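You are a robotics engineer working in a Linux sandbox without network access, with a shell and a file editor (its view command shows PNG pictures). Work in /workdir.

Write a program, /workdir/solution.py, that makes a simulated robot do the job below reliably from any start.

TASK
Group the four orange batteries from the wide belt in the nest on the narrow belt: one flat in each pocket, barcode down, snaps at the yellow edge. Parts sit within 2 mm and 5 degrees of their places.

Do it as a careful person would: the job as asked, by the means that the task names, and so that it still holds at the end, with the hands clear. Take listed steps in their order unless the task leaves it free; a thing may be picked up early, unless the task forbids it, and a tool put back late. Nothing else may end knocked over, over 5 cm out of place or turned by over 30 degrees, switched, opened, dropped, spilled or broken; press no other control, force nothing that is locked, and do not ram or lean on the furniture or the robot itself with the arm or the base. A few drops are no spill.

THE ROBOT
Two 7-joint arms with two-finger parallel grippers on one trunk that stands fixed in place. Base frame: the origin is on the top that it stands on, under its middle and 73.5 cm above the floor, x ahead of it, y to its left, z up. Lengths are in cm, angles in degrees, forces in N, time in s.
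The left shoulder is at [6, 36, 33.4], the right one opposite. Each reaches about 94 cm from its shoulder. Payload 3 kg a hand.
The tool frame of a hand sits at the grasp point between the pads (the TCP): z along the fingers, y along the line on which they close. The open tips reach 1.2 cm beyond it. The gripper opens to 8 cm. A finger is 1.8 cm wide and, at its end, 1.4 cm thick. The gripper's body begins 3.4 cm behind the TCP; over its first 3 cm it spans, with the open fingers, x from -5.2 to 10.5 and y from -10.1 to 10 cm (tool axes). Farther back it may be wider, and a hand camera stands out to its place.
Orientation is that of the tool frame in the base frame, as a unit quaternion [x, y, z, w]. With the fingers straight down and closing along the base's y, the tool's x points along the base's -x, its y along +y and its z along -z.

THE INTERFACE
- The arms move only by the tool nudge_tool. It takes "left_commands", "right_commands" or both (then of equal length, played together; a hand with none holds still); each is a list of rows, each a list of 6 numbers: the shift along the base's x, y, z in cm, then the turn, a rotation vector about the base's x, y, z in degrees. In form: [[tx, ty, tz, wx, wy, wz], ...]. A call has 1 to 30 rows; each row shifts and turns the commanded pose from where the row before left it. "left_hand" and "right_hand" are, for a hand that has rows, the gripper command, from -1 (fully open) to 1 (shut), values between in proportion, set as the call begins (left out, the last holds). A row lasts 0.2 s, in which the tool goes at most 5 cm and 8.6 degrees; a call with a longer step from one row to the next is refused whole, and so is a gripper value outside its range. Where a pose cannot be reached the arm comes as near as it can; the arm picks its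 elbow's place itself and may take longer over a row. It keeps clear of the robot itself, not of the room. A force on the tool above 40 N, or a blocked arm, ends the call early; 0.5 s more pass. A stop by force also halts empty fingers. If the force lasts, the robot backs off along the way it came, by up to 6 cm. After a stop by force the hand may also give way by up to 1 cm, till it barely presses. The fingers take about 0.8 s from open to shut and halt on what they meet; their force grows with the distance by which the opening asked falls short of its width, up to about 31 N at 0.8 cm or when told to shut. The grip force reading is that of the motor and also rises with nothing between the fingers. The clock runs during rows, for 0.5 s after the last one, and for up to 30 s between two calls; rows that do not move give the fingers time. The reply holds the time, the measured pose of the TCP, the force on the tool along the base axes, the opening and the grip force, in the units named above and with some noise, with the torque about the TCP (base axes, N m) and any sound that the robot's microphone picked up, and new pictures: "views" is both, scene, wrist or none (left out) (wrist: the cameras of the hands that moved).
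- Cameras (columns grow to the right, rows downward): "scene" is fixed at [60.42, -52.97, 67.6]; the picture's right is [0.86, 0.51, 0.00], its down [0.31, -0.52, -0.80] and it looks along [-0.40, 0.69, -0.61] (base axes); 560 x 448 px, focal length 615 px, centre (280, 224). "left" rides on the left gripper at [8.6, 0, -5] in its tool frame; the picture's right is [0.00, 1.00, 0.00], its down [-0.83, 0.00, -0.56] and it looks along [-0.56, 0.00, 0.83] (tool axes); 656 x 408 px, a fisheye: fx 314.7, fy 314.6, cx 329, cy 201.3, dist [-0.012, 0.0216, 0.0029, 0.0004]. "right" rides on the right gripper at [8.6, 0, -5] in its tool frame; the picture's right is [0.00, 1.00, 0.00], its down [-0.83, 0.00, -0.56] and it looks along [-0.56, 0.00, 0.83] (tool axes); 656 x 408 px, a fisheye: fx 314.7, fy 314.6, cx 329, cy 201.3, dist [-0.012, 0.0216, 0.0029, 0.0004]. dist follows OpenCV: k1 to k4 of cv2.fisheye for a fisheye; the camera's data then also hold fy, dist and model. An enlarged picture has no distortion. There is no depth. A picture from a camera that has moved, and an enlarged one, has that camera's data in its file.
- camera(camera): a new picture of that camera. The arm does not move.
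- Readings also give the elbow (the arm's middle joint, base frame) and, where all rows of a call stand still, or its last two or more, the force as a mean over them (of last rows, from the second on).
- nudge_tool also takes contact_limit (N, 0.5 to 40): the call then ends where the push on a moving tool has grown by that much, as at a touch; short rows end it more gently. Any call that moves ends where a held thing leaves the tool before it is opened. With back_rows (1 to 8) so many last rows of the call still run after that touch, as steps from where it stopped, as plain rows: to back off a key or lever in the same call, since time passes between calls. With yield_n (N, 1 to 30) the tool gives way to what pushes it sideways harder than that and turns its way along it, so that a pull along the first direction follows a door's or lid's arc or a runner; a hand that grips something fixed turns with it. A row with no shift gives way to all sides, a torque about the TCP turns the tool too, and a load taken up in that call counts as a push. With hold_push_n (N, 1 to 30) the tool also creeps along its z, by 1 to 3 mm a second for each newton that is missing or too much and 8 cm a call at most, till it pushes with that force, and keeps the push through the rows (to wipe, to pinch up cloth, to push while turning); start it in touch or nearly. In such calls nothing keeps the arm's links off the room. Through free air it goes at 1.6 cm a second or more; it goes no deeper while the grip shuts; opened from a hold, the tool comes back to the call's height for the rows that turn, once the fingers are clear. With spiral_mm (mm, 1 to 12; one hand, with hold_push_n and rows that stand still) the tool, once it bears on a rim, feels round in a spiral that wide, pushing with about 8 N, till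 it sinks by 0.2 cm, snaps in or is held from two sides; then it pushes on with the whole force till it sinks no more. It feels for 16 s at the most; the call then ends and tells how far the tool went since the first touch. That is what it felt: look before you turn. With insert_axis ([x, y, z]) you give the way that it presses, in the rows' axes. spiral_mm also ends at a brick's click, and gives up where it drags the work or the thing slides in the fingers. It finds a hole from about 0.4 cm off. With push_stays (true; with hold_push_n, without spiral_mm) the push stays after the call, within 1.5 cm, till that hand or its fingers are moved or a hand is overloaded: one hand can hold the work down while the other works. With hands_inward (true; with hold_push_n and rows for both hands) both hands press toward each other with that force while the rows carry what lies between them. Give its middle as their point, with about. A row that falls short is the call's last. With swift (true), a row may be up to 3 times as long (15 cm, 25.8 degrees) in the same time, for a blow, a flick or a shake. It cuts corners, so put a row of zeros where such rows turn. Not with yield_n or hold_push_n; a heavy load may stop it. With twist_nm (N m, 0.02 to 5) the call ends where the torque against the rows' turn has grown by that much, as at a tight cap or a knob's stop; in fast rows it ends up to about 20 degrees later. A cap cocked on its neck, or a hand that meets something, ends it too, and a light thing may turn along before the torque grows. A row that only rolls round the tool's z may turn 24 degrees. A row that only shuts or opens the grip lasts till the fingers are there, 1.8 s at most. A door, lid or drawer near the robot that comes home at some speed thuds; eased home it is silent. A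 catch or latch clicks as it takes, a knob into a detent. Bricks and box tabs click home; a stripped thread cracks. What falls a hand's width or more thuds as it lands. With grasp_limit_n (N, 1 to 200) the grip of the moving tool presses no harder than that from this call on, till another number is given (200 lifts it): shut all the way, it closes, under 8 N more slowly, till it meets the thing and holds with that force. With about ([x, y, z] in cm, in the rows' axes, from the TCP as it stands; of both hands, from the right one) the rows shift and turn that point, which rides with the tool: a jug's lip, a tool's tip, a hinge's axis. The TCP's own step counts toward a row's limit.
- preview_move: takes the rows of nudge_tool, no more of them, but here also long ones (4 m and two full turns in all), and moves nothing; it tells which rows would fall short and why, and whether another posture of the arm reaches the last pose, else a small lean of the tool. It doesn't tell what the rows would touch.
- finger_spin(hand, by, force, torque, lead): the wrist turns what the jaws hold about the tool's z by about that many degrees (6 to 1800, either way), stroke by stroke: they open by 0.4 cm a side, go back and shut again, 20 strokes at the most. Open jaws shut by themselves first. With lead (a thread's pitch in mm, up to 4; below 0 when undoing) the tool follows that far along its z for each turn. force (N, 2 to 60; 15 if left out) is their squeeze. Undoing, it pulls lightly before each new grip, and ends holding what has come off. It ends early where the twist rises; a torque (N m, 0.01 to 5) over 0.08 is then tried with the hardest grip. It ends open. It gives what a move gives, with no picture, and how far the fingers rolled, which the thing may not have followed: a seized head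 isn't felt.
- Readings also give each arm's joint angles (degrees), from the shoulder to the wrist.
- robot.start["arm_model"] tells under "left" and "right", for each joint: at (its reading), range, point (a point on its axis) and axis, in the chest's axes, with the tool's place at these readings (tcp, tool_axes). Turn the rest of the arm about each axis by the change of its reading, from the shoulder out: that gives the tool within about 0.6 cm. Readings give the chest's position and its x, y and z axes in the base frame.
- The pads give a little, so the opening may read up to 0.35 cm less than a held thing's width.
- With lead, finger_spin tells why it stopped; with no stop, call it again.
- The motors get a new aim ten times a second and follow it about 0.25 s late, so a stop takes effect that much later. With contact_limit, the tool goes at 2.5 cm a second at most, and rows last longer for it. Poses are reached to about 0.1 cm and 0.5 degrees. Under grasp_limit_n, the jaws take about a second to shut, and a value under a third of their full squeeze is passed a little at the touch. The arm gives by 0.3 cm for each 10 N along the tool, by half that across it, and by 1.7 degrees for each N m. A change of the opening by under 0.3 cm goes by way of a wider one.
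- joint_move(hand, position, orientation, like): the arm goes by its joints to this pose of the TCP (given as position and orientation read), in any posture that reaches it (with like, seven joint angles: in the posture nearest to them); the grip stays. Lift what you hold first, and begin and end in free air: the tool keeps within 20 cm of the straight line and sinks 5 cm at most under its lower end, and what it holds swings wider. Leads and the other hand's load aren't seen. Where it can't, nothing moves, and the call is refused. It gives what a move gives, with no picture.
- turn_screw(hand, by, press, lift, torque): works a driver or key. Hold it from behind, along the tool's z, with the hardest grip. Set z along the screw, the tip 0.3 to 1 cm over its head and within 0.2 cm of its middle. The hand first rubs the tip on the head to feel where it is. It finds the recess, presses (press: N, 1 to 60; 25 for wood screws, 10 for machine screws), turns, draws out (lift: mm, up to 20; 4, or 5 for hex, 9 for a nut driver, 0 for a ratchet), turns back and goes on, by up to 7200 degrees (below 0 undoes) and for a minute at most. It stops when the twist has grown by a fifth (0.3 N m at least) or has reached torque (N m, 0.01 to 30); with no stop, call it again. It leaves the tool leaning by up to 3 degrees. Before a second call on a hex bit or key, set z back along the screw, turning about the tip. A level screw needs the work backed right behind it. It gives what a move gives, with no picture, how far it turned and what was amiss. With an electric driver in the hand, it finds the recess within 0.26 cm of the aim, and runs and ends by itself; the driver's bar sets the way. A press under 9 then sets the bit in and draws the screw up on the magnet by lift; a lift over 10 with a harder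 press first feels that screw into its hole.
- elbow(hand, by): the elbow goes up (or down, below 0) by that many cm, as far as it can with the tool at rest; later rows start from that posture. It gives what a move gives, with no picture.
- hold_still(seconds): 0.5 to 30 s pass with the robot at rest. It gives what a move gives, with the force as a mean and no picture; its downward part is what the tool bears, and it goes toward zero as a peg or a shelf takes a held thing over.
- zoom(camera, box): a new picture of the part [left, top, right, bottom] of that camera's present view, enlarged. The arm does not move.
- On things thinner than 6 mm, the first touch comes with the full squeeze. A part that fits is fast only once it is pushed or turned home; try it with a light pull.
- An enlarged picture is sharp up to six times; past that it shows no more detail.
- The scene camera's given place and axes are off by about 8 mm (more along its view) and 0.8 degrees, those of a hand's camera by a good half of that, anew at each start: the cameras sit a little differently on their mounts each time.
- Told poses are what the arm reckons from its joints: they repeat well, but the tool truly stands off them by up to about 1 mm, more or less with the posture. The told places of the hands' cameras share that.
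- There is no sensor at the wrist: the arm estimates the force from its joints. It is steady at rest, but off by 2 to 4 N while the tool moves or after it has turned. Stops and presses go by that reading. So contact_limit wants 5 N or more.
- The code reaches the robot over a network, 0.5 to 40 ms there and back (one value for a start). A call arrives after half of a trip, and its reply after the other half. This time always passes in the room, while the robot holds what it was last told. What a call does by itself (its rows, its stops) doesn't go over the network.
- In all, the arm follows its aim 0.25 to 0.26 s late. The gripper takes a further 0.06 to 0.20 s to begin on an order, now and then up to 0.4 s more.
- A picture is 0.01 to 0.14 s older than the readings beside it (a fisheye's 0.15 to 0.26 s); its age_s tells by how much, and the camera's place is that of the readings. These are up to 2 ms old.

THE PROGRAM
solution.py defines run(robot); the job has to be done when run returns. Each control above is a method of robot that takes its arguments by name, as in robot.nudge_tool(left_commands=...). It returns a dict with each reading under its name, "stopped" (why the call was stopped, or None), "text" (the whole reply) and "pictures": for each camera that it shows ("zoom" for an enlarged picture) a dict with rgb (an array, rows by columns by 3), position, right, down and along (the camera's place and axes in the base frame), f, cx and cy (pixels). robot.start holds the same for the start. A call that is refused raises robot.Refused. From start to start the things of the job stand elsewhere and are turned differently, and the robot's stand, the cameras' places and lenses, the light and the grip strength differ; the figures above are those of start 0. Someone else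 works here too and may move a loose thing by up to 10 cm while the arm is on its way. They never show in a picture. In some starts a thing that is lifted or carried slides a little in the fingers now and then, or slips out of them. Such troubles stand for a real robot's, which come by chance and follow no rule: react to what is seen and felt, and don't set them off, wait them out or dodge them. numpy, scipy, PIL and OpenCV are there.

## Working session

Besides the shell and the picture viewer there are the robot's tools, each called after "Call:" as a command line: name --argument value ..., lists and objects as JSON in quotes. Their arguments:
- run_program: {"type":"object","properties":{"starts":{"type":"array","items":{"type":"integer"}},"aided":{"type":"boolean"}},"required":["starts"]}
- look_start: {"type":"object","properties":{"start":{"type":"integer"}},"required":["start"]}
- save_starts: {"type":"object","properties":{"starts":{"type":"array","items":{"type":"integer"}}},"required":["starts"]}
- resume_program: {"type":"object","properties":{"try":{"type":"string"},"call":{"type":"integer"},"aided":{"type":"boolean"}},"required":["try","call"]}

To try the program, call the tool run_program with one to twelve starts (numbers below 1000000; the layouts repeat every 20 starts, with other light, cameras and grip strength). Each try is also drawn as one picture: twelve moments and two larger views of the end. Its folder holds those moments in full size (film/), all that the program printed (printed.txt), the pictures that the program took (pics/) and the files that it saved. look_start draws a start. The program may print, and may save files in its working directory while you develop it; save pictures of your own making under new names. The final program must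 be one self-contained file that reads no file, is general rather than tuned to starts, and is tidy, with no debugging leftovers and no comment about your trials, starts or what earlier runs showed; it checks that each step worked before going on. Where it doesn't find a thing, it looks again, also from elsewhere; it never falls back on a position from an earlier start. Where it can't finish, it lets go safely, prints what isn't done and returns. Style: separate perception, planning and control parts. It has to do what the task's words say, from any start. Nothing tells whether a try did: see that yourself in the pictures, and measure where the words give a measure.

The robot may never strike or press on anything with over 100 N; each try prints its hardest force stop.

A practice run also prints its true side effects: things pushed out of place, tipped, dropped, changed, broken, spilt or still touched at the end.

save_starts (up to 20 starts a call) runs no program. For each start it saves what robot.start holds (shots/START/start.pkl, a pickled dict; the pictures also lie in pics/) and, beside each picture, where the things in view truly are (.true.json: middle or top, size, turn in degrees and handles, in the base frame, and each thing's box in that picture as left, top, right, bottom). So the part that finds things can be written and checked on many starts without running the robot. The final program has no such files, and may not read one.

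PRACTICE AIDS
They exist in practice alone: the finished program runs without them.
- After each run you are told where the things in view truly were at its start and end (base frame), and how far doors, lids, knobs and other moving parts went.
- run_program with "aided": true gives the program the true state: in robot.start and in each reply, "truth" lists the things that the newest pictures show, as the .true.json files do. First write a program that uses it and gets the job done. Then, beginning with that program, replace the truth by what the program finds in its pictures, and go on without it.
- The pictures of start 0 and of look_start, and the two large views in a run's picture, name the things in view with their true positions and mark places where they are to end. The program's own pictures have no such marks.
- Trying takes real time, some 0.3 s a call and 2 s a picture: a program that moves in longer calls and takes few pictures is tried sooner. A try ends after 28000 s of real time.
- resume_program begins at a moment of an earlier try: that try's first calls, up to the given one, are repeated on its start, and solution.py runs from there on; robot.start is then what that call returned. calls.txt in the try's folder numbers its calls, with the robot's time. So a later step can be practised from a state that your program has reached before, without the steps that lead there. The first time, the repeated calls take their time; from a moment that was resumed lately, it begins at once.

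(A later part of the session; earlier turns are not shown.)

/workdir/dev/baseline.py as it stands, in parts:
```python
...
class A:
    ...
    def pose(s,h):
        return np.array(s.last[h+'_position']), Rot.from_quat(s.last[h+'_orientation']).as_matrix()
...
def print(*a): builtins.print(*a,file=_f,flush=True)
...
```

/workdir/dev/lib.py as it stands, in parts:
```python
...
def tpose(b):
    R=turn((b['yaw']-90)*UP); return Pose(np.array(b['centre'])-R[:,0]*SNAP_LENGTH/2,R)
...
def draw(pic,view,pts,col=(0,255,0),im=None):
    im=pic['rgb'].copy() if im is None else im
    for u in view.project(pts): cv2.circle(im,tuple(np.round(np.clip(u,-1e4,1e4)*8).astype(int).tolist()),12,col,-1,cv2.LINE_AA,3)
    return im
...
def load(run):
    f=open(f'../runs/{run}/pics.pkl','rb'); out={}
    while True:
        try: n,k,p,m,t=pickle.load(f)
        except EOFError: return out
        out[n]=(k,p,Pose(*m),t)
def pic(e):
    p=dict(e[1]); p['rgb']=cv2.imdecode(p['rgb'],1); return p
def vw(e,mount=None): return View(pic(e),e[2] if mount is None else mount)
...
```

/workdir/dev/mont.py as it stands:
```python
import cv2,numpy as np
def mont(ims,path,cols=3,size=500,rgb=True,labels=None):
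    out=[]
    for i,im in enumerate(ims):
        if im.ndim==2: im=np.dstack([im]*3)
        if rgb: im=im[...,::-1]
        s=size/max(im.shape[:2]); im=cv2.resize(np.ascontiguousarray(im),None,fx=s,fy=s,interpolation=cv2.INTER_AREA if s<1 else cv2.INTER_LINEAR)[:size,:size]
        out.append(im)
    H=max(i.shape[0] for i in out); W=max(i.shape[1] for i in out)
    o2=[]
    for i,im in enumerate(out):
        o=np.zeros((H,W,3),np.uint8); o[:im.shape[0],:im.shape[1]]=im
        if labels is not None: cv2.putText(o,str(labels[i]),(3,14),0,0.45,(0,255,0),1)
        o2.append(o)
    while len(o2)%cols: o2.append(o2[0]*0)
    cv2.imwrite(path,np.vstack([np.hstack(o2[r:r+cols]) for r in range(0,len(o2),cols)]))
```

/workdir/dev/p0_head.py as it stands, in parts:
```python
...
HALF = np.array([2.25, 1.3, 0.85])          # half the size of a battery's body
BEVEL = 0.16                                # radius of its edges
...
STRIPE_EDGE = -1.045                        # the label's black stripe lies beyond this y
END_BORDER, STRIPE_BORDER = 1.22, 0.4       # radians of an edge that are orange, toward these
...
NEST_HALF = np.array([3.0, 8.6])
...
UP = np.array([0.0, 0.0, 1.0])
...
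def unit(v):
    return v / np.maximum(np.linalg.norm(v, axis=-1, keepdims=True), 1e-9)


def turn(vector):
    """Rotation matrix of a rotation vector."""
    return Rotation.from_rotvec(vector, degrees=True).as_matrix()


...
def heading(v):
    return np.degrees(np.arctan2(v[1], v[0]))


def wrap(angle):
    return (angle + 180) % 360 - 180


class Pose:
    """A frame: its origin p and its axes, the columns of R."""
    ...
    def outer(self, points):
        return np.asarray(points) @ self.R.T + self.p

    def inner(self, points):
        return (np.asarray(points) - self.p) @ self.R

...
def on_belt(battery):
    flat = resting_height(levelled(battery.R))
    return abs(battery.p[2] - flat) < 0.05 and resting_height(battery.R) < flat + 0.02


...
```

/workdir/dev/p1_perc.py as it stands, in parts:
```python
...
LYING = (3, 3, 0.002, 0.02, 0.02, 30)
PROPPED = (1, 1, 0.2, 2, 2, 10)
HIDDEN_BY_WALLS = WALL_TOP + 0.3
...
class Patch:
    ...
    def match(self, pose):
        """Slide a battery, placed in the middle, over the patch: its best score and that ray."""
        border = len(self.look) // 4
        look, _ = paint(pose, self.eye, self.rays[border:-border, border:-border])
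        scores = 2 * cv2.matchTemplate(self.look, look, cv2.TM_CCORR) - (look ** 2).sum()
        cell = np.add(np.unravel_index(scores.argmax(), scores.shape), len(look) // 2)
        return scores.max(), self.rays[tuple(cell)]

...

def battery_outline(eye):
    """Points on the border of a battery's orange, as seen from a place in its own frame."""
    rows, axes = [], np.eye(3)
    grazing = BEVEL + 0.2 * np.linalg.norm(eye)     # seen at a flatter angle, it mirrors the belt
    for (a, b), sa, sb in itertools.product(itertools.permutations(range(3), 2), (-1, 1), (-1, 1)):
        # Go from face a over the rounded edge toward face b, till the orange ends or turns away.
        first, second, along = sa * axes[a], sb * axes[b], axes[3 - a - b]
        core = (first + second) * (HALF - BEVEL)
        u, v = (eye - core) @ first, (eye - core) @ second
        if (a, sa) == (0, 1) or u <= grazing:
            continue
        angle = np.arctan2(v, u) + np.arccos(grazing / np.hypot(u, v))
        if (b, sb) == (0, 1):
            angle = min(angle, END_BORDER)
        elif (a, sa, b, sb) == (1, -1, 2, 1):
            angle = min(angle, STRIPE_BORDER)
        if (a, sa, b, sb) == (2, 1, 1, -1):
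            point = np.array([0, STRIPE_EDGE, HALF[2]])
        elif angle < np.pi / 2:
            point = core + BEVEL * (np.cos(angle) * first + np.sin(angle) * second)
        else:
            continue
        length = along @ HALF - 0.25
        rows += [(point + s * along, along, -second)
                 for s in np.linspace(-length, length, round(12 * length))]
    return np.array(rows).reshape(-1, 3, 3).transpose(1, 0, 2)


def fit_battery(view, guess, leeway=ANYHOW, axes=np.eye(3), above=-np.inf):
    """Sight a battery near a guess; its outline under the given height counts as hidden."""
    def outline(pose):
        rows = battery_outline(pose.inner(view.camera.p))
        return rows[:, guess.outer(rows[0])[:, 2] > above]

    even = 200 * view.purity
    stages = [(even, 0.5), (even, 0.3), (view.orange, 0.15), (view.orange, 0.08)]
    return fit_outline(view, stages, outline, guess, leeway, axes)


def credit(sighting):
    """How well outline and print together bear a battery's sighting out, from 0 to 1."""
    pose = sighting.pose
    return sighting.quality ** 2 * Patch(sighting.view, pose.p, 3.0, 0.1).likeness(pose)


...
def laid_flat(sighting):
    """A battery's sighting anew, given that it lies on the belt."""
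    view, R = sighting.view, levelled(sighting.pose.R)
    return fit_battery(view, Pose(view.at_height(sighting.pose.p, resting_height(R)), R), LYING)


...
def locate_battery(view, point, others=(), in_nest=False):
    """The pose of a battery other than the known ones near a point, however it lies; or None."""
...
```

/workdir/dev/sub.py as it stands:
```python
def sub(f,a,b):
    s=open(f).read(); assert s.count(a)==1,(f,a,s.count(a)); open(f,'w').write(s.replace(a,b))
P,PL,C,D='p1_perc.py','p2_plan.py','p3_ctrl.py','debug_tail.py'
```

```bash
cd /workdir/dev; cat > tr.sh <<'EOF'
#!/bin/sh
# usage: tr.sh RUN_startN [from-regex] [lines]
sed -n "/${2:-SCENARIO}/,\$p" /workdir/runs/$1/mylog.txt | grep -E "SCEN|choose_grip|! |locate_battery|SEATED|REFUSED|[0-9] +> (exam|search|set_down|insert|find)" | sed -E 's/ +/ /g; s/ [0-9.]+s$//' | cut -c1-190 | head -${3:-80}
EOF
chmod +x tr.sh; ./tr.sh 014_start3 SCENARIO 130
```

```text
 178 219.1 SCENARIO DONE
 187 226.3 locate_battery [[58.26 7.6 1.3 ]] -> None
 187 226.3 > search []
 190 234.9 > examine [[58.38 7.48 1.3 ]]
 192 238.0 locate_battery [[58.38 7.48 1.3 ]] -> None
 194 246.6 locate_battery [[58.38 7.48 1.3 ]] -> <[57.84 7.5 2.41] yaw -1.0 z[-0.18 0. 0.98]>
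 194 246.6 choose_grip [] -> [<[30.38 20.91 1.49] yaw 20.9 z[ 0.22 -0.13 0.97]>, Grip(['right', 8.0, 5.0, 1.0, -1.0, 0.0, 0.0] open 4.2 at [0.16 0. 0.73])]
 201 258.9 locate_battery [[30.38 20.91 1.49]] -> <[30.67 21.06 0.85] yaw 21.2 z[-0. -0. 1.]>
 201 258.9 ! approach Setback('a battery lies otherwise than before')
 201 258.9 choose_grip [] -> [<[30.67 21.06 0.85] yaw 21.2 z[-0. -0. 1.]>, Grip(['right', 8.0, 5.0, 0.0, -1.0, 0.0, 0.0] open 6.4 at [ 0.15 -0. 0.75])]
 208 266.9 locate_battery [[30.67 21.06 0.85]] -> <[30.64 21.1 0.85] yaw 21.2 z[-0. -0. 1.]>
 216 275.3 > set_down []
 226 288.1 locate_battery [[51.12 20.48 1.3 ]] -> <[51.01 20.56 0.85] yaw 21.1 z[ 0. -0. 1.]>
 226 288.1 choose_grip [] -> [<[51.01 20.56 0.85] yaw 21.1 z[ 0. -0. 1.]>, Grip(['right', 13.0, 5.0, 1.0, -1.0, 0.0, 0.0] open 4.2 at [0. 0. 0.75])]
 232 295.2 locate_battery [[51.01 20.56 0.85]] -> <[51.03 20.57 0.85] yaw 21.1 z[0. 0. 1.]>
 240 303.4 > set_down []
 250 314.0 locate_battery [[50.18 14.62 1.3 ]] -> <[50.23 14.5 0.85] yaw 21.0 z[-0. 0. 1.]>
 250 314.0 choose_grip [] -> [<[50.23 14.5 0.85] yaw 21.0 z[-0. 0. 1.]>, Grip(['right', 13.0, 4.0, 1.0, -1.0, 0.0, 0.0] open 4.2 at [-0. 0. 0.75])]
 255 318.3 locate_battery [[50.23 14.5 0.85]] -> <[50.25 14.49 0.85] yaw 21.1 z[0. 0. 1.]>
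 263 326.1 > set_down []
 273 336.2 locate_battery [[49.94 7.29 1.3 ]] -> <[49.98 7.22 0.85] yaw 20.8 z[-0. 0. 1.]>
 273 336.2 choose_grip [] -> [<[49.98 7.22 0.85] yaw 20.8 z[-0. 0. 1.]>, Grip(['right', 12.0, 2.0, 1.0, 1.0, 0.0, 0.0] open 4.2 at [-0. -0. 0.75])]
 279 344.9 locate_battery [[49.98 7.22 0.85]] -> <[49.93 7.23 0.85] yaw 20.8 z[0. 0. 1.]>
 287 352.8 > set_down []
 297 362.7 locate_battery [[48.19 5.75 1.3 ]] -> <[48.07 5.55 1.49] yaw 20.2 z[ 0.23 -0.14 0.96]>
 297 362.7 choose_grip [] -> [<[48.07 5.55 1.49] yaw 20.2 z[ 0.23 -0.14 0.96]>, Grip(['right', 12.0, 1.0, 1.0, 1.0, 0.0, 0.0] open 4.2 at [0.17 0. 0.73])]
 302 367.0 locate_battery [[48.07 5.55 1.49]] -> <[48.33 5.81 0.85] yaw 20.3 z[0. 0. 1.]>
 302 367.0 ! approach Setback('a battery lies otherwise than before')
 302 367.0 choose_grip [] -> [<[48.33 5.81 0.85] yaw 20.3 z[0. 0. 1.]>, Grip(['right', 12.0, 1.0, 1.0, -1.0, 0.0, 0.0] open 4.2 at [ 0. -0. 0.75])]
 309 377.5 locate_battery [[48.33 5.81 0.85]] -> <[48.32 5.73 0.85] yaw 20.4 z[0. 0. 1.]>
 317 385.7 > set_down []
 327 395.6 locate_battery [[46.37 4.79 1.3 ]] -> <[46.42 4.71 0.85] yaw 20.4 z[-0. 0. 1.]>
 327 395.6 choose_grip [] -> [<[46.42 4.71 0.85] yaw 20.4 z[-0. 0. 1.]>, Grip(['right', 12.0, 1.0, 0.0, -1.0, 0.0, 0.0] open 6.4 at [0.15 0. 0.75])]
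 333 402.4 locate_battery [[46.42 4.71 0.85]] -> <[46.38 4.69 0.85] yaw 20.3 z[-0. -0. 1.]>
 341 411.1 > set_down []
 351 422.0 locate_battery [[46.52 4.72 1.3 ]] -> <[46.53 4.81 0.85] yaw -24.4 z[-0. -0. 1.]>
 351 422.0 choose_grip [] -> [<[46.53 4.81 0.85] yaw -24.4 z[-0. -0. 1.]>, Grip(['left', 12.0, 1.0, 1.0, 1.0, 0.0, 0.0] open 4.2 at [-0. 0. 0.75])]
 358 431.5 locate_battery [[46.53 4.81 0.85]] -> <[46.53 4.84 0.85] yaw -24.2 z[0. 0. 1.]>
 366 439.5 > set_down []
 376 449.8 locate_battery [[46.55 4.49 1.3 ]] -> <[46.32 4.46 1.47] yaw -24.1 z[ 0.23 -0.14 0.96]>
 376 449.8 choose_grip [] -> [<[46.32 4.46 1.47] yaw -24.1 z[ 0.23 -0.14 0.96]>, Grip(['left', 12.0, 1.0, 1.0, -1.0, 0.0, 0.0] open 4.2 at [0.18 0. 0.73])]
 382 459.0 locate_battery [[46.32 4.46 1.47]] -> <[46.55 4.42 0.85] yaw -24.1 z[-0. 0. 1.]>
 382 459.0 ! approach Setback('a battery lies otherwise than before')
 382 459.0 choose_grip [] -> [<[46.55 4.42 0.85] yaw -24.1 z[-0. 0. 1.]>, Grip(['left', 12.0, 1.0, 0.0, 1.0, 0.0, 0.0] open 6.4 at [0.15 0. 0.75])]
 389 467.9 locate_battery [[46.55 4.42 0.85]] -> <[46.61 4.41 0.85] yaw -23.9 z[-0. 0. 1.]>
 397 476.3 > set_down []
 407 486.2 locate_battery [[47.9 4.99 1.3 ]] -> <[47.89 4.79 0.85] yaw -23.7 z[-0. 0. 1.]>
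 407 486.2 choose_grip [] -> [<[47.89 4.79 0.85] yaw -23.7 z[-0. 0. 1.]>, Grip(['left', 12.0, 1.0, 0.0, -1.0, 0.0, 0.0] open 6.4 at [0.15 0. 0.75])]
 413 494.6 locate_battery [[47.89 4.79 0.85]] -> <[47.86 4.82 0.85] yaw -23.7 z[ 0. -0. 1.]>
 421 503.4 > set_down []
 431 513.0 locate_battery [[48.06 4.76 1.3 ]] -> <[48.06 4.87 0.85] yaw -23.7 z[-0. -0. 1.]>
 431 513.0 choose_grip [] -> [<[48.06 4.87 0.85] yaw -23.7 z[-0. -0. 1.]>, Grip(['left', 12.0, 1.0, 1.0, 1.0, -10.0, 0.0] open 4.2 at [-0.12 0. 0.89])]
 437 519.2 locate_battery [[48.06 4.87 0.85]] -> <[48.08 4.88 0.85] yaw -23.8 z[0. 0. 1.]>
 445 527.1 > set_down []
 455 537.1 locate_battery [[48.01 4.72 1.3 ]] -> <[47.78 4.7 1.45] yaw -24.0 z[ 0.24 -0.13 0.96]>
 455 537.1 choose_grip [] -> [<[47.78 4.7 1.45] yaw -24.0 z[ 0.24 -0.13 0.96]>, Grip(['right', 12.0, 1.0, 0.0, 1.0, 0.0, 0.0] open 6.4 at [ 0.15 -0.17 1.25])]
 462 550.9 locate_battery [[47.78 4.7 1.45]] -> <[48.12 4.65 0.85] yaw -24.1 z[-0. 0. 1.]>
 462 550.9 ! approach Setback('a battery lies otherwise than before')
 462 550.9 choose_grip [] -> [<[48.12 4.65 0.85] yaw -24.1 z[-0. 0. 1.]>, Grip(['right', 12.0, 1.0, 0.0, -1.0, -10.0, 0.0] open 6.4 at [ 0.15 -0.12 0.89])]
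 469 563.0 locate_battery [[48.12 4.65 0.85]] -> <[48.07 4.69 0.85] yaw -24.3 z[-0. -0. 1.]>
 477 571.5 > set_down []
 487 581.2 locate_battery [[48.76 5.27 1.3 ]] -> <[48.76 5.35 0.85] yaw -24.3 z[-0. -0. 1.]>
 487 581.2 choose_grip [] -> [<[48.76 5.35 0.85] yaw -24.3 z[-0. -0. 1.]>, Grip(['right', 12.0, 1.0, 1.0, 1.0, -10.0, 0.0] open 4.2 at [-0.12 0. 0.89])]
 493 588.6 locate_battery [[48.76 5.35 0.85]] -> <[48.78 5.38 0.85] yaw -24.2 z[0. 0. 1.]>
 501 596.5 > set_down []
 511 606.6 locate_battery [[48.44 5.59 1.3 ]] -> <[48.53 5.48 0.85] yaw -24.3 z[0. 0. 1.]>
 511 606.6 choose_grip [] -> [<[48.53 5.48 0.85] yaw -24.3 z[0. 0. 1.]>, Grip(['right', 12.0, 1.0, 1.0, -1.0, -10.0, 0.0] open 4.2 at [0.12 0. 0.89])]
 517 615.6 locate_battery [[48.53 5.48 0.85]] -> <[48.51 5.43 0.85] yaw -24.3 z[0. 0. 1.]>
 525 624.1 > set_down []
 535 633.9 locate_battery [[46.53 5.21 1.3 ]] -> <[46.43 5.06 0.85] yaw -24.4 z[-0. 0. 1.]>
 535 633.9 choose_grip [] -> [<[46.43 5.06 0.85] yaw -24.4 z[-0. 0. 1.]>, Grip(['right', 12.0, 1.0, 0.0, 1.0, -10.0, 0.0] open 6.4 at [0.15 0.12 0.89])]
 541 640.9 locate_battery [[46.43 5.06 0.85]] -> <[46.45 5.04 0.85] yaw -24.5 z[ 0. -0. 1.]>
 549 649.4 > set_down []
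 559 660.8 locate_battery [[47.46 4.94 1.3 ]] -> <[47.3 4.83 0.85] yaw -69.8 z[0. 0. 1.]>
 559 660.8 choose_grip [] -> [<[47.3 4.83 0.85] yaw -69.8 z[0. 0. 1.]>, Grip(['left', 12.0, 1.0, 0.0, -1.0, -10.0, 0.0] open 6.4 at [ 0.15 -0.12 0.89])]
 566 672.4 locate_battery [[47.3 4.83 0.85]] -> <[47.24 4.84 0.85] yaw -69.4 z[0. 0. 1.]>
 574 683.2 > set_down []
 584 694.0 locate_battery [[47.2 4.67 1.3 ]] -> <[47.3 4.78 0.85] yaw -69.1 z[ 0. -0. 1.]>
 584 694.0 choose_grip [] -> [<[47.3 4.78 0.85] yaw -69.1 z[ 0. -0. 1.]>, Grip(['left', 12.0, 1.0, 0.0, 1.0, 15.0, 0.0] open 6.4 at [ 0.15 -0.18 0.94])]
 590 701.6 locate_battery [[47.3 4.78 0.85]] -> <[47.35 4.72 0.85] yaw -69.1 z[-0. 0. 1.]>
 598 710.4 > set_down []
 608 719.9 locate_battery [[48.35 5.38 1.3 ]] -> <[48.17 5.23 0.85] yaw -69.1 z[-0. 0. 1.]>
 608 719.9 choose_grip [] -> [<[57.84 7.5 2.41] yaw -1.0 z[-0.18 0. 0.98]>, Grip(['left', 14.0, 2.0, 1.0, 1.0, 0.0, 1.0] open 4.2 at [-0.22 -0. 1.18])]
 614 727.9 locate_battery [[57.84 7.5 2.41]] -> <[57.78 7.5 2.49] yaw -0.9 z[-0.2 -0. 0.98]>
 618 735.0 ! pick Setback('the fingers were stopped on their way down')
 619 736.6 choose_grip [] -> [<[57.8 7.54 2.4 ] yaw -0.9 z[-0.19 -0.01 0.98]>, Grip(['left', 14.0, 2.0, 1.0, -1.0, 0.0, 1.0] open 4.2 at [-0.23 0. 1.18])]
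 626 745.2 locate_battery [[57.8 7.54 2.4 ]] -> <[57.96 7.45 2.51] yaw -0.2 z[-0.15 -0.01 0.99]>
 630 750.3 ! pick Setback('the fingers were stopped on their way down')
 631 751.8 choose_grip [] -> [<[57.95 7.41 2.41] yaw -0.1 z[-0.17 -0. 0.99]>, Grip(['left', 14.0, 2.0, 0.0, 1.0, 0.0, 0.0] open 6.4 at [ 0.15 -0. 1.25])]
 638 758.1 locate_battery [[57.95 7.41 2.41]] -> <[57.92 7.51 2.39] yaw -0.1 z[-0.18 -0.01 0.98]>
 638 758.1 ! approach Setback('the fingers have no room beside a battery')
 638 758.1 choose_grip [] -> [<[48.17 5.23 0.85] yaw -69.1 z[-0. 0. 1.]>, Grip(['left', 12.0, 1.0, 0.0, 1.0, -10.0, 0.0] open 6.4 at [0.15 0.12 0.89])]
 645 767.0 locate_battery [[48.17 5.23 0.85]] -> <[48.18 5.23 0.85] yaw -69.2 z[-0. -0. 1.]>
 653 775.4 > set_down []
 663 785.4 locate_battery [[50.09 6.65 1.3 ]] -> <[49.94 6.5 0.85] yaw -69.1 z[-0. 0. 1.]>
 663 785.4 choose_grip [] -> [<[49.94 6.5 0.85] yaw -69.1 z[-0. 0. 1.]>, Grip(['left', 12.0, 2.0, 1.0, 1.0, 0.0, 0.0] open 4.2 at [-0. 0. 0.75])]
 669 792.0 locate_battery [[49.94 6.5 0.85]] -> <[49.98 6.53 0.85] yaw -69.3 z[0. 0. 1.]>
 677 801.1 > set_down []
 687 812.2 locate_battery [[49.95 6.48 1.3 ]] -> <[49.9 6.42 0.85] yaw -114.2 z[0. 0. 1.]>
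 687 812.2 choose_grip [] -> [<[49.9 6.42 0.85] yaw -114.2 z[0. 0. 1.]>, Grip(['left', 12.0, 2.0, 1.0, -1.0, 0.0, 0.0] open 4.2 at [0. 0. 0.75])]
 693 820.4 locate_battery [[49.9 6.42 0.85]] -> <[49.89 6.45 0.85] yaw -114.3 z[-0. 0. 1.]>
 701 828.7 > set_down []
 711 840.2 locate_battery [[49.65 6.79 1.3 ]] -> <[49.61 6.92 0.85] yaw -159.2 z[-0. 0. 1.]>
 711 840.2 choose_grip [] -> [<[49.61 6.92 0.85] yaw -159.2 z[-0. 0. 1.]>, Grip(['left', 12.0, 2.0, 0.0, -1.0, 0.0, 0.0] open 5.5 at [0.15 0. 0.75])]
 717 847.0 locate_battery [[49.61 6.92 0.85]] -> <[49.63 6.89 0.85] yaw -159.2 z[ 0. -0. 1.]>
 725 855.5 > set_down []
 735 867.2 locate_battery [[49.54 6.94 1.3 ]] -> <[49.64 6.96 0.85] yaw -114.5 z[-0. -0. 1.]>
 735 867.2 choose_grip [] -> [<[49.64 6.96 0.85] yaw -114.5 z[-0. -0. 1.]>, Grip(['left', 12.0, 2.0, 0.0, 1.0, 0.0, 0.0] open 6.4 at [ 0.15 -0. 0.75])]
 741 875.8 locate_battery [[49.64 6.96 0.85]] -> <[49.62 6.92 0.85] yaw -114.5 z[-0. 0. 1.]>
 749 884.4 > set_down []
 759 894.5 locate_battery [[47.69 5.27 1.3 ]] -> <[47.47 5.3 0.85] yaw -114.5 z[-0. 0. 1.]>
 759 894.5 choose_grip [] -> [<[47.47 5.3 0.85] yaw -114.5 z[-0. 0. 1.]>, Grip(['left', 12.0, 1.0, 1.0, -1.0, 15.0, 0.0] open 4.2 at [-0.18 0. 0.94])]
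 765 904.9 locate_battery [[47.47 5.3 0.85]] -> <[47.47 5.29 0.85] yaw -114.6 z[-0. 0. 1.]>
 773 913.7 > set_down []
 783 923.1 locate_battery [[47.64 5.31 1.3 ]] -> <[47.54 5.37 0.85] yaw -114.6 z[-0. 0. 1.]>
 783 923.1 choose_grip [] -> [<[47.54 5.37 0.85] yaw -114.6 z[-0. 0. 1.]>, Grip(['left', 12.0, 1.0, 1.0, 1.0, 15.0, 0.0] open 4.2 at [0.18 0. 0.94])]
 789 930.8 locate_battery [[47.54 5.37 0.85]] -> <[47.59 5.49 1.17] yaw -114.6 z[ 0.13 -0.1 0.99]>
 797 938.5 > set_down []
 807 948.0 locate_battery [[48.01 4.99 1.3 ]] -> <[47.94 4.9 0.85] yaw -114.5 z[0. 0. 1.]>
 807 948.0 choose_grip [] -> [<[47.94 4.9 0.85] yaw -114.5 z[0. 0. 1.]>, Grip(['left', 12.0, 1.0, 0.0, -1.0, 15.0, 0.0] open 6.4 at [0.15 0.18 0.94])]
 813 954.8 locate_battery [[47.94 4.9 0.85]] -> <[47.92 4.95 0.85] yaw -114.5 z[-0. -0. 1.]>
 821 963.3 > set_down []
 831 972.9 locate_battery [[47.41 5.27 1.3 ]] -> <[47.52 5.27 0.85] yaw -114.5 z[ 0. -0. 1.]>
 831 972.9 choose_grip [] -> [<[57.92 7.51 2.39] yaw -0.1 z[-0.18 -0.01 0.98]>, Grip(['right', 14.0, 2.0, 1.0, 1.0, 0.0, 1.0] open 4.2 at [-0.22 0. 1.18])]
 838 983.2 locate_battery [[57.92 7.51 2.39]] -> <[57.81 7.53 2.55] yaw -0.1 z[-0.24 0.01 0.97]>
 842 988.3 ! pick Setback('the fingers were stopped on their way down')
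 843 990.0 choose_grip [] -> [<[57.87 7.52 2.44] yaw -0.2 z[-0.19 0. 0.98]>, Grip(['right', 14.0, 2.0, 1.0, -1.0, 0.0, 1.0] open 4.2 at [-0.23 -0. 1.18])]
 850 998.4 locate_battery [[57.87 7.52 2.44]] -> <[58.05 7.48 2.49] yaw -0.1 z[-0.15 -0.01 0.99]>
 854 1003.6 ! pick Setback('the fingers were stopped on their way down')
 855 1005.1 choose_grip [] -> [<[58.01 7.48 2.42] yaw -0.1 z[-0.17 -0. 0.99]>, Grip(['right', 15.0, 2.0, 0.0, -1.0, 0.0, 0.0] open 6.4 at [ 0.15 -0.01 1.25])]
```

```bash
cd /workdir/dev; cat > t_a.py <<'EOF'
from lib import *
L=load('014_start3'); ims=[]
for n,spot,flat in ((297,[48.19,5.75,1.3],([48.33,5.81,.85],20.3)),(376,[46.55,4.49,1.3],([46.55,4.42,.85],-24.1)),(789,[47.54,5.37,.85],([47.5,5.35,.85],-114.6))):
    v=vw(L[n]); b=locate_battery(v,np.array(spot)); s=fit_battery(v,b); f=fit_battery(v,Pose(flat[0],turn(flat[1]*UP)),LYING); u=fit_battery(v,f.pose)
    for nm,x in (('best',s),('flat',f),('free from flat',u),('laid',laid_flat(s))): print(n,nm,x.pose.p,x.pose.R[2],round(x.quality,2),x.sought,round(credit(x),2),x.pose.inner(v.camera.p))
    for x in (s,f):
        im=pic(L[n])['rgb'].copy(); draw(None,v,x.pose.outer(battery_outline(x.pose.inner(v.camera.p))[0]),im=im)
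        for q in x.pixels: cv2.circle(im,tuple(q.round().astype(int).tolist()),1,(0,0,255),-1)
        h=im.shape[0]; ims.append(im[h//5:-h//5,h//5:-h//5])
mont(ims[:4],'/tmp/m.png',2,600)
EOF
python t_a.py
```

```text
297 best [48.07  5.55  1.49] [ 0.23 -0.14  0.96] 0.99 74 0.83 [-2.67 -3.55 23.62]
297 flat [48.3   5.76  0.85] [0. 0. 1.] 0.89 88 0.48 [-8.32 -0.12 23.29]
297 free from flat [48.26  5.74  0.98] [ 0.01 -0.    1.  ] 0.89 88 0.53 [-8.12 -0.15 23.22]
297 laid [48.3   5.76  0.85] [0. 0. 1.] 0.89 88 0.48 [-8.32 -0.12 23.29]
376 best [46.32  4.46  1.47] [ 0.23 -0.14  0.96] 0.99 74 0.83 [-2.55 -3.32 24.13]
376 flat [46.62  4.44  0.85] [0. 0. 1.] 0.88 88 0.49 [-8.44 -0.   23.72]
376 free from flat [46.32  4.46  1.47] [ 0.23 -0.14  0.96] 0.99 74 0.83 [-2.57 -3.32 24.13]
376 laid [46.62  4.44  0.85] [0. 0. 1.] 0.88 88 0.49 [-8.44 -0.   23.72]
789 best [47.59  5.49  1.17] [ 0.13 -0.1   0.99] 1.0 74 0.84 [-2.68 -1.68 17.38]
789 flat [47.68  5.52  0.85] [0. 0. 1.] 0.85 74 0.38 [-4.85  0.1  17.29]
789 free from flat [47.59  5.49  1.17] [ 0.13 -0.1   0.99] 1.0 74 0.84 [-2.68 -1.68 17.38]
789 laid [47.68  5.52  0.85] [0. 0. 1.] 0.85 74 0.38 [-4.85  0.1  17.29]
```

View /tmp/m.png

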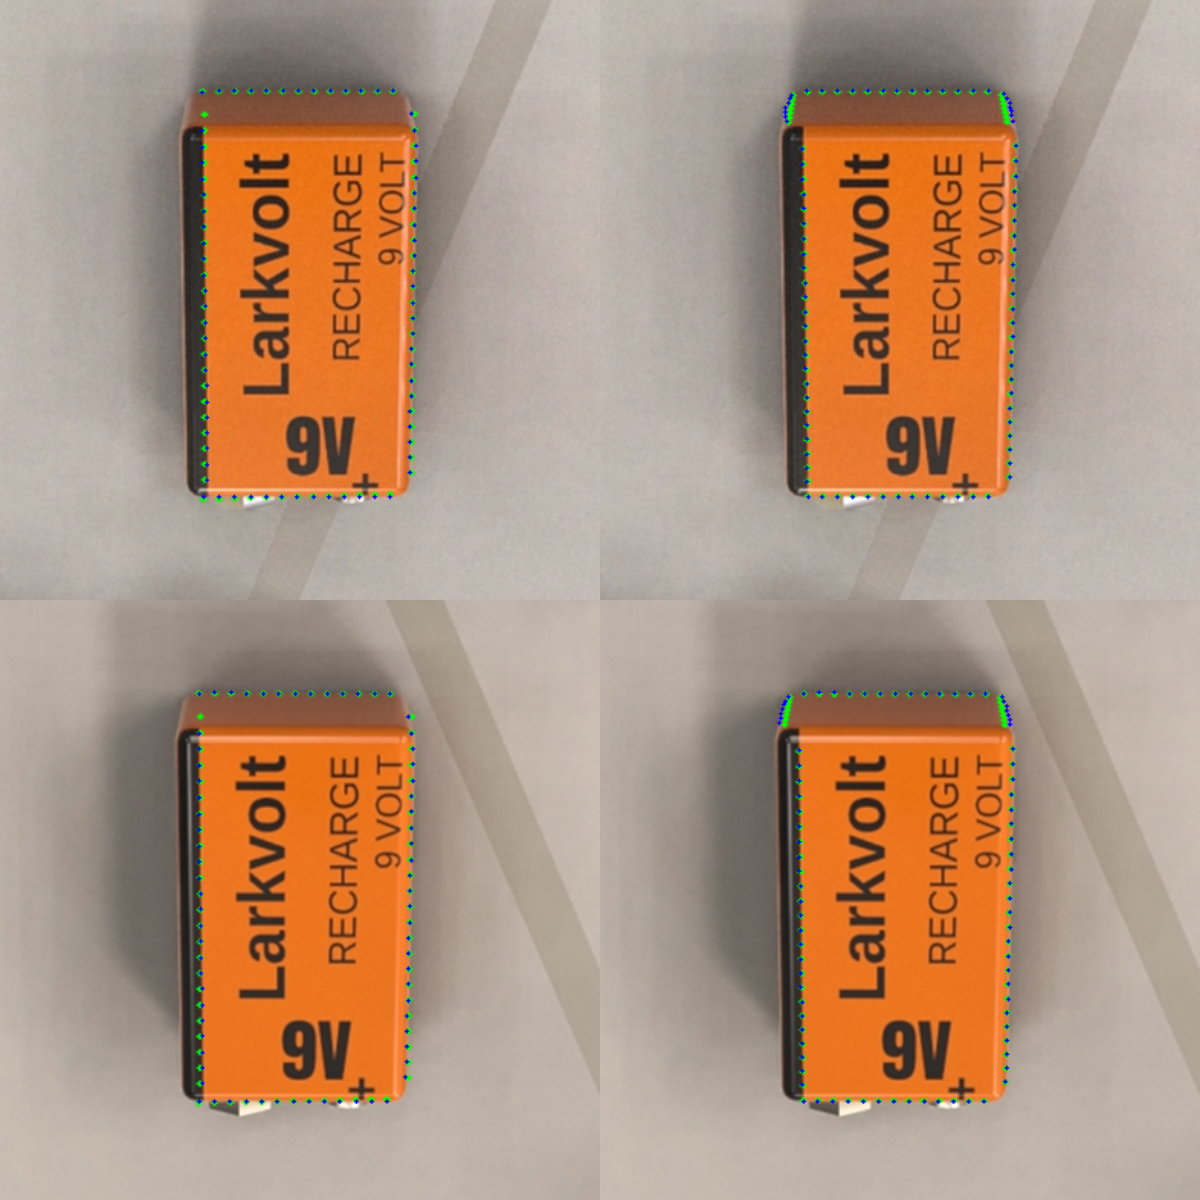

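```bash
cd /workdir/dev; cat t_far.py; cat t_loc.py; nproc
```

```text
from lib import *
import sys,os,re
from multiprocessing import Pool
def one(run):
    L=load(run); out=[]
    for l in open(f'../runs/{run}/mylog.txt'):
        m=re.match(r'\s*(\d+)\s+\S+\s+locate_battery \[\[(.*?)\]',l)
        if not m: continue
        n=int(m[1]); spot=np.array(m[2].split(),float); v=vw(L[n])
        bs=sorted([b for b in L[n][3] if 'rechar' in b['name']],key=lambda b:np.linalg.norm(b['centre']-spot))
        if not bs or np.linalg.norm(bs[0]['centre']-spot)>4 or bs[0].get('tilt',0)>3 or bs[0]['centre'][2]>1: continue
        t=tpose(bs[0]); r=locate_battery(v,spot,[tpose(b) for b in bs[1:]])
        out.append((run[-7:],n,round(np.linalg.norm(v.camera.p-t.p)),None if r is None else (round(np.linalg.norm((r.p-t.p)[:2]),2),round(np.linalg.norm(turn_between(r.R,t.R)),1),bool(on_belt(r)))))
    return out
with Pool(2) as p: R=sum(p.map(one,[os.path.basename(d) for a in sys.argv[1:] for d in glob.glob(f'../runs/{a}_start*')]),[])
print(len(R))
for r in R:
    if r[3] is None or r[3][0]>.45 or r[3][1]>3 or not r[3][2]: print(r)
from lib import *
M=pickle.load(open('mounts.pkl','rb'))
L=pickle.load(open('../runs/009_start4/log.pkl','rb')); ims=[];lab=[]
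for l in L:
    if l[0] not in('odd','held'): continue
    v=View(l[2],Pose(*M['../runs/007_start4/log.pkl',l[1]][:2])); im=l[2]['rgb'].copy(); found=[]; t=time.time()
    for p in orange_spots(v):
        b=locate_battery(v,p,found)
        if b: found.append(b); box(im,v,b); s=fit_battery(v,b); print(len(ims),b.p,b.R[2],round(s.quality,2),round(credit(s),2),round(time.time()-t,1))
        else: print(len(ims),'none',p)
    ims.append(im); lab.append(len(lab))
mont(ims,'/tmp/m.png',5,340,labels=lab)
2
```

```bash
cd /workdir/dev; cat > mkset.py <<'EOF'
from lib import *
import os,re
out=[]
for d in sorted(sum([glob.glob(f'../runs/{a}_start*') for a in sys.argv[1:]],[])):
    run=os.path.basename(d); L=load(run); nest=None
    for l in open(d+'/mylog.txt'):
        m=re.match(r'\s*(\d+).*(?:track|locate)_nest.*-> S?\(?<\[(.*?)\] yaw (\S+)',l)
        if m: nest=np.r_[np.array(m[2].split(),float)[:2],0]
        m=re.match(r'\s*(\d+)\s+\S+\s+locate_battery \[\[(.*?)\]',l)
        if not m: continue
        n=int(m[1]); spot=np.array(m[2].split(),float)
        bs=sorted([b for b in L[n][3] if 'rechar' in b['name']],key=lambda b:np.linalg.norm(b['centre']-spot))
        if not bs or np.linalg.norm(bs[0]['centre']-spot)>4: continue
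        e=L[n]; out.append((run,n,spot,bs,(e[0],e[1],(e[2].p,e[2].R)),nest))
pickle.dump(out,open('/tmp/set.pkl','wb')); print(len(out))
for o in out:
    if o[3][0]['centre'][2]>1: print(o[0],o[1],{k:v for k,v in o[3][0].items() if k not in('name','box')})
EOF
python mkset.py 011 012 013 014
```

```text
412
012_start26 185 {'centre': [63.8, -1.8, 2.0], 'size': [2.6, 4.8, 1.7], 'yaw': 90.0, 'tilt': 0, 'foot_top_z': [1.1, 2.8]}
014_start0 62 {'centre': [53.6, 3.7, 2.7], 'size': [2.6, 4.8, 1.7], 'yaw': 91.0, 'tilt': 0, 'foot_top_z': [1.8, 3.5]}
014_start0 67 {'centre': [53.6, 3.7, 2.7], 'size': [2.6, 4.8, 1.7], 'yaw': 91.0, 'tilt': 0, 'foot_top_z': [1.8, 3.5]}
014_start0 73 {'centre': [53.6, 3.7, 2.7], 'size': [2.6, 4.8, 1.7], 'yaw': 91.0, 'tilt': 0, 'foot_top_z': [1.8, 3.5]}
014_start1 103 {'centre': [63.8, 11.3, 2.3], 'size': [2.6, 4.8, 1.7], 'yaw': 91.0, 'tilt': 18, 'foot_top_z': [1.1, 3.6]}
014_start1 109 {'centre': [63.8, 11.3, 2.3], 'size': [2.6, 4.8, 1.7], 'yaw': 91.0, 'tilt': 18, 'foot_top_z': [1.1, 3.6]}
014_start3 187 {'centre': [58.0, 7.5, 2.3], 'size': [2.6, 4.8, 1.7], 'yaw': 89.0, 'tilt': 11, 'foot_top_z': [1.0, 3.6]}
014_start3 192 {'centre': [58.0, 7.5, 2.3], 'size': [2.6, 4.8, 1.7], 'yaw': 89.0, 'tilt': 11, 'foot_top_z': [1.0, 3.6]}
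014_start3 194 {'centre': [58.0, 7.5, 2.3], 'size': [2.6, 4.8, 1.7], 'yaw': 89.0, 'tilt': 11, 'foot_top_z': [1.0, 3.6]}
014_start3 614 {'centre': [58.0, 7.5, 2.3], 'size': [2.6, 4.8, 1.7], 'yaw': 89.0, 'tilt': 11, 'foot_top_z': [1.0, 3.6]}
014_start3 626 {'centre': [58.0, 7.5, 2.3], 'size': [2.6, 4.8, 1.7], 'yaw': 90.0, 'tilt': 10, 'foot_top_z': [1.0, 3.6]}
014_start3 638 {'centre': [58.0, 7.5, 2.3], 'size': [2.6, 4.8, 1.7], 'yaw': 90.0, 'tilt': 10, 'foot_top_z': [1.0, 3.6]}
014_start3 838 {'centre': [58.0, 7.5, 2.3], 'size': [2.6, 4.8, 1.7], 'yaw': 90.0, 'tilt': 10, 'foot_top_z': [1.0, 3.6]}
014_start3 850 {'centre': [58.1, 7.5, 2.3], 'size': [2.6, 4.8, 1.7], 'yaw': 90.0, 'tilt': 10, 'foot_top_z': [1.0, 3.6]}
014_start3 862 {'centre': [58.1, 7.5, 2.3], 'size': [2.6, 4.8, 1.7], 'yaw': 90.0, 'tilt': 10, 'foot_top_z': [1.0, 3.6]}
014_start3 865 {'centre': [58.1, 7.5, 2.3], 'size': [2.6, 4.8, 1.7], 'yaw': 90.0, 'tilt': 10, 'foot_top_z': [1.0, 3.6]}
014_start4 155 {'centre': [54.4, -6.7, 2.2], 'size': [2.6, 4.8, 1.7], 'yaw': 90.0, 'tilt': 5, 'foot_top_z': [1.1, 3.2]}
014_start4 161 {'centre': [54.4, -6.7, 2.2], 'size': [2.6, 4.8, 1.7], 'yaw': 90.0, 'tilt': 5, 'foot_top_z': [1.1, 3.2]}
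014_start5 62 {'centre': [63.8, -4.4, 2.7], 'size': [2.6, 4.8, 1.7], 'yaw': 129.0, 'tilt': 0, 'foot_top_z': [1.8, 3.5]}
014_start5 68 {'centre': [63.8, -4.4, 2.7], 'size': [2.6, 4.8, 1.7], 'yaw': 129.0, 'tilt': 0, 'foot_top_z': [1.8, 3.5]}
014_start6 87 {'centre': [63.6, 6.6, 2.1], 'size': [2.6, 4.8, 1.7], 'yaw': -90.0, 'tilt': 3, 'foot_top_z': [1.1, 3.1]}
014_start6 92 {'centre': [63.6, 6.6, 2.1], 'size': [2.6, 4.8, 1.7], 'yaw': -90.0, 'tilt': 3, 'foot_top_z': [1.1, 3.1]}
014_start6 98 {'centre': [63.6, 6.6, 2.1], 'size': [2.6, 4.8, 1.7], 'yaw': -90.0, 'tilt': 3, 'foot_top_z': [1.1, 3.1]}
014_start6 106 {'centre': [63.6, 6.6, 2.1], 'size': [2.6, 4.8, 1.7], 'yaw': -90.0, 'tilt': 3, 'foot_top_z': [1.1, 3.1]}
014_start7 138 {'centre': [63.9, 2.0, 2.4], 'size': [2.6, 4.8, 1.7], 'yaw': 97.0, 'tilt': 17, 'foot_top_z': [1.1, 3.6]}
014_start7 144 {'centre': [63.9, 2.0, 2.4], 'size': [2.6, 4.8, 1.7], 'yaw': 97.0, 'tilt': 17, 'foot_top_z': [1.1, 3.6]}
014_start8 102 {'centre': [63.8, 7.4, 2.4], 'size': [2.6, 4.8, 1.7], 'yaw': 90.0, 'tilt': 25, 'foot_top_z': [1.1, 3.8]}
014_start8 108 {'centre': [63.8, 7.4, 2.4], 'size': [2.6, 4.8, 1.7], 'yaw': 90.0, 'tilt': 25, 'foot_top_z': [1.1, 3.8]}
```

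```bash
cd /workdir/dev; cat > t_set.py <<'EOF'
from lib import *
from multiprocessing import Pool
S=pickle.load(open('/tmp/set.pkl','rb'))
if len(sys.argv)>1: S=[s for s in S if (s[3][0]['centre'][2]>1)==(sys.argv[1]=='odd')]
def one(s):
    run,n,spot,bs,e,nest=s; v=vw((e[0],e[1],Pose(*e[2]))); t=tpose(bs[0]); inn=bool(np.all(np.abs(spot-nest)[:2]<NEST_HALF))
    r=locate_battery(v,spot,[tpose(b) for b in bs[1:]],inn)
    if r is None: return run,n,bs[0]['tilt'],t.p[2],None
    f=fit_battery(v,r,LYING if on_belt(r) else PROPPED,above=HIDDEN_BY_WALLS if inn else -9)
    return run,n,bs[0]['tilt'],t.p[2],round(np.linalg.norm(v.camera.p-t.p)),r.p-t.p,round(wrap(heading(r.R[:,0])-heading(t.R[:,0]))),round(np.degrees(np.arccos(min(1,r.R[2,2])))),round(f.quality,2),round(credit(f),2)
with Pool(2) as p: R=p.map(one,S,4)
for r in R:
    if r[4] is None or r[3]>1 or np.hypot(*r[5][:2])>.45 or abs(r[6])>3 or r[7]>0: print(*r)
q=np.array([r[-2:] for r in R if r[4] and r[3]<1])
if len(q): print(len(q),np.percentile(q,[0,2,10,50],axis=0).T)
EOF
cat > e3.py <<'EOF'
from sub import *
s=open(P).read(); a=s.index('def battery_outline'); b=s.index('def fit_battery')
s=s[:a]+'''def battery_outline(eye):
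    """Points on the border of a battery's orange, as seen from a place in its own frame."""
    def shows_orange(face):                 # seen at a flatter angle, it mirrors the belt
        return face[0] < 1 and face @ unit(eye - face * HALF) > 0.2

    rows, axes = [], np.eye(3)
    for (a, b), sa, sb in itertools.product(itertools.permutations(range(3), 2), (-1, 1), (-1, 1)):
        # Go from face a over the rounded edge toward face b, till the orange ends or turns away.
        first, second, along = sa * axes[a], sb * axes[b], axes[3 - a - b]
        if not shows_orange(first):
            continue
        core = (first + second) * (HALF - BEVEL)
        angle = np.arctan2((eye - core) @ second, (eye - core) @ first) + np.arccos(0.2)
        if (b, sb) == (0, 1):
            angle = min(angle, END_BORDER)
        elif (a, sa, b, sb) == (1, -1, 2, 1):
            angle = min(angle, STRIPE_BORDER)
        elif (a, sa, b, sb) == (2, 1, 1, -1):
            core[1], angle = STRIPE_EDGE, 0
        elif shows_orange(second):
            continue
        point = core + BEVEL * (np.cos(angle) * first + np.sin(angle) * second)
        length = along @ HALF - 0.25
        rows += [(point + s * along, along, -second)
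                 for s in np.linspace(-length, length, round(12 * length))]
    return np.array(rows).reshape(-1, 3, 3).transpose(1, 0, 2)


'''+s[b:]
open(P,'w').write(s)
EOF
python t_set.py odd; python e3.py; time python t_set.py
```

```text
012_start26 185 0 2.0 24 [-0.25 -0.1   0.39] -1 11 0.97 0.76
014_start0 62 0 2.7 24 [-0.32 -0.02  0.51] 0 16 0.99 0.89
014_start0 67 0 2.7 19 [-0.08  0.11  0.03] 0 0 0.95 0.74
014_start0 73 0 2.7 19 [-0.04  0.03  0.01] 0 1 1.0 0.85
014_start1 103 18 2.3 23 [ 0.01 -0.13  0.19] 0 19 1.0 0.88
014_start1 109 18 2.3 17 [ 0.08 -0.12  0.11] 0 20 1.0 0.79
014_start3 187 11 2.3 None
014_start3 192 11 2.3 None
014_start3 194 11 2.3 23 [-0.01 -0.01  0.11] 0 10 1.0 0.75
014_start3 614 11 2.3 18 [-0.07 -0.    0.19] 0 12 1.0 0.83
014_start3 626 10 2.3 18 [ 0.11 -0.05  0.21] 0 9 1.0 0.85
014_start3 638 10 2.3 18 [0.07 0.01 0.09] 0 11 1.0 0.62
014_start3 838 10 2.3 18 [-0.04  0.03  0.25] 0 14 1.0 0.83
014_start3 850 10 2.3 18 [ 0.1  -0.02  0.19] 0 9 1.0 0.86
014_start3 862 10 2.3 18 [ 0.03 -0.02  0.11] 0 10 1.0 0.71
014_start3 865 10 2.3 18 [ 0.03 -0.02  0.1 ] 0 10 1.0 0.68
014_start4 155 5 2.2 24 [ 0.05 -0.1   0.33] 0 6 1.0 0.87
014_start4 161 5 2.2 18 [-0.16 -0.11  0.1 ] 0 5 1.0 0.89
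014_start5 62 0 2.7 24 [0.11 0.04 0.07] 0 0 1.0 0.93
014_start5 68 0 2.7 19 [-0.04 -0.02  0.01] 0 2 0.99 0.83
014_start6 87 3 2.1 24 [0.41 0.1  0.82] 0 17 0.97 0.84
014_start6 92 3 2.1 19 [ 0.17 -0.07  0.25] 0 1 1.0 0.78
014_start6 98 3 2.1 18 [ 0.03 -0.03 -0.  ] 0 3 1.0 0.86
014_start6 106 3 2.1 18 [-0.07 -0.04  0.07] 0 3 0.96 0.55
014_start7 138 17 2.4 23 [0.01 0.05 0.02] -1 17 1.0 0.89
014_start7 144 17 2.4 17 [0.04 0.01 0.02] -1 17 1.0 0.86
014_start8 102 25 2.4 24 [-0.13  0.06  0.23] 0 25 1.0 0.74
014_start8 108 25 2.4 18 [-0.03  0.03  0.07] 0 24 1.0 0.71
012_start26 185 0 2.0 24 [-0.13 -0.08  0.23] 0 2 1.0 0.72
012_start30 33 0 0.9 42 [-0.16 -0.22 -0.1 ] 0 23 0.99 0.9
013_start38 33 0 0.9 None
014_start0 62 0 2.7 24 [-0.06  0.09  0.02] 0 1 1.0 0.81
014_start0 67 0 2.7 19 [-0.07  0.11  0.01] 0 1 0.96 0.76
014_start0 73 0 2.7 19 [-0.05  0.03 -0.  ] 0 1 1.0 0.85
014_start1 103 18 2.3 23 [ 0.02 -0.13  0.17] 0 19 1.0 0.88
014_start1 109 18 2.3 17 [ 0.08 -0.12  0.11] 0 20 1.0 0.79
014_start3 123 0 0.9 17 [ 0.08  0.27 -0.05] 180 0 0.97 0.56
014_start3 126 0 0.9 17 [ 0.09  0.28 -0.05] 180 0 0.97 0.55
014_start3 187 11 2.3 23 [-0.89 -0.51  1.1 ] 180 89 0.74 0.39
014_start3 192 11 2.3 None
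014_start3 194 11 2.3 23 [-0.02  0.    0.1 ] 0 10 1.0 0.75
014_start3 566 0 0.9 17 [-2.73  0.22  3.1 ] -145 53 0.68 0.44
014_start3 614 11 2.3 18 [-0.05 -0.    0.16] 0 11 1.0 0.83
014_start3 626 10 2.3 18 [ 0.1  -0.05  0.21] 0 9 1.0 0.85
014_start3 638 10 2.3 18 [ 0.06 -0.01  0.06] 0 11 1.0 0.6
014_start3 789 0 0.9 18 [0.02 0.15 0.27] -1 10 1.0 0.84
014_start3 838 10 2.3 18 [0.01 0.02 0.21] 0 14 1.0 0.83
014_start3 850 10 2.3 18 [ 0.09 -0.02  0.19] 0 9 1.0 0.86
014_start3 862 10 2.3 18 [ 0.02 -0.    0.09] 0 10 1.0 0.71
014_start3 865 10 2.3 18 [ 0.02 -0.    0.08] 0 10 1.0 0.69
014_start4 155 5 2.2 24 [ 0.04 -0.1   0.32] 0 6 1.0 0.87
014_start4 161 5 2.2 18 [-0.16 -0.1   0.07] 0 5 1.0 0.89
014_start5 62 0 2.7 24 [0.11 0.04 0.06] 0 0 1.0 0.92
014_start5 68 0 2.7 19 [ 0.01  0.01 -0.03] 0 0 1.0 0.85
014_start6 87 3 2.1 24 [ 0.11 -0.02  0.26] 0 1 1.0 0.77
014_start6 92 3 2.1 19 [ 0.14 -0.06  0.2 ] 0 1 1.0 0.74
014_start6 98 3 2.1 18 [ 0.03 -0.04 -0.02] 0 3 1.0 0.86
014_start6 106 3 2.1 18 [-0.07 -0.03  0.05] 0 3 0.98 0.58
014_start7 138 17 2.4 23 [0.02 0.05 0.01] -1 17 1.0 0.89
014_start7 144 17 2.4 17 [ 0.04  0.03 -0.  ] -1 16 1.0 0.86
014_start8 102 25 2.4 24 [-0.13  0.06  0.22] 0 25 1.0 0.74
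014_start8 108 25 2.4 18 [-0.03  0.01  0.03] 0 24 1.0 0.72
383 [[0.68 0.94 0.99 1.  ]
 [0.42 0.53 0.67 0.82]]
real	2m24.364s
user	4m42.905s
sys	0m1.527s
```

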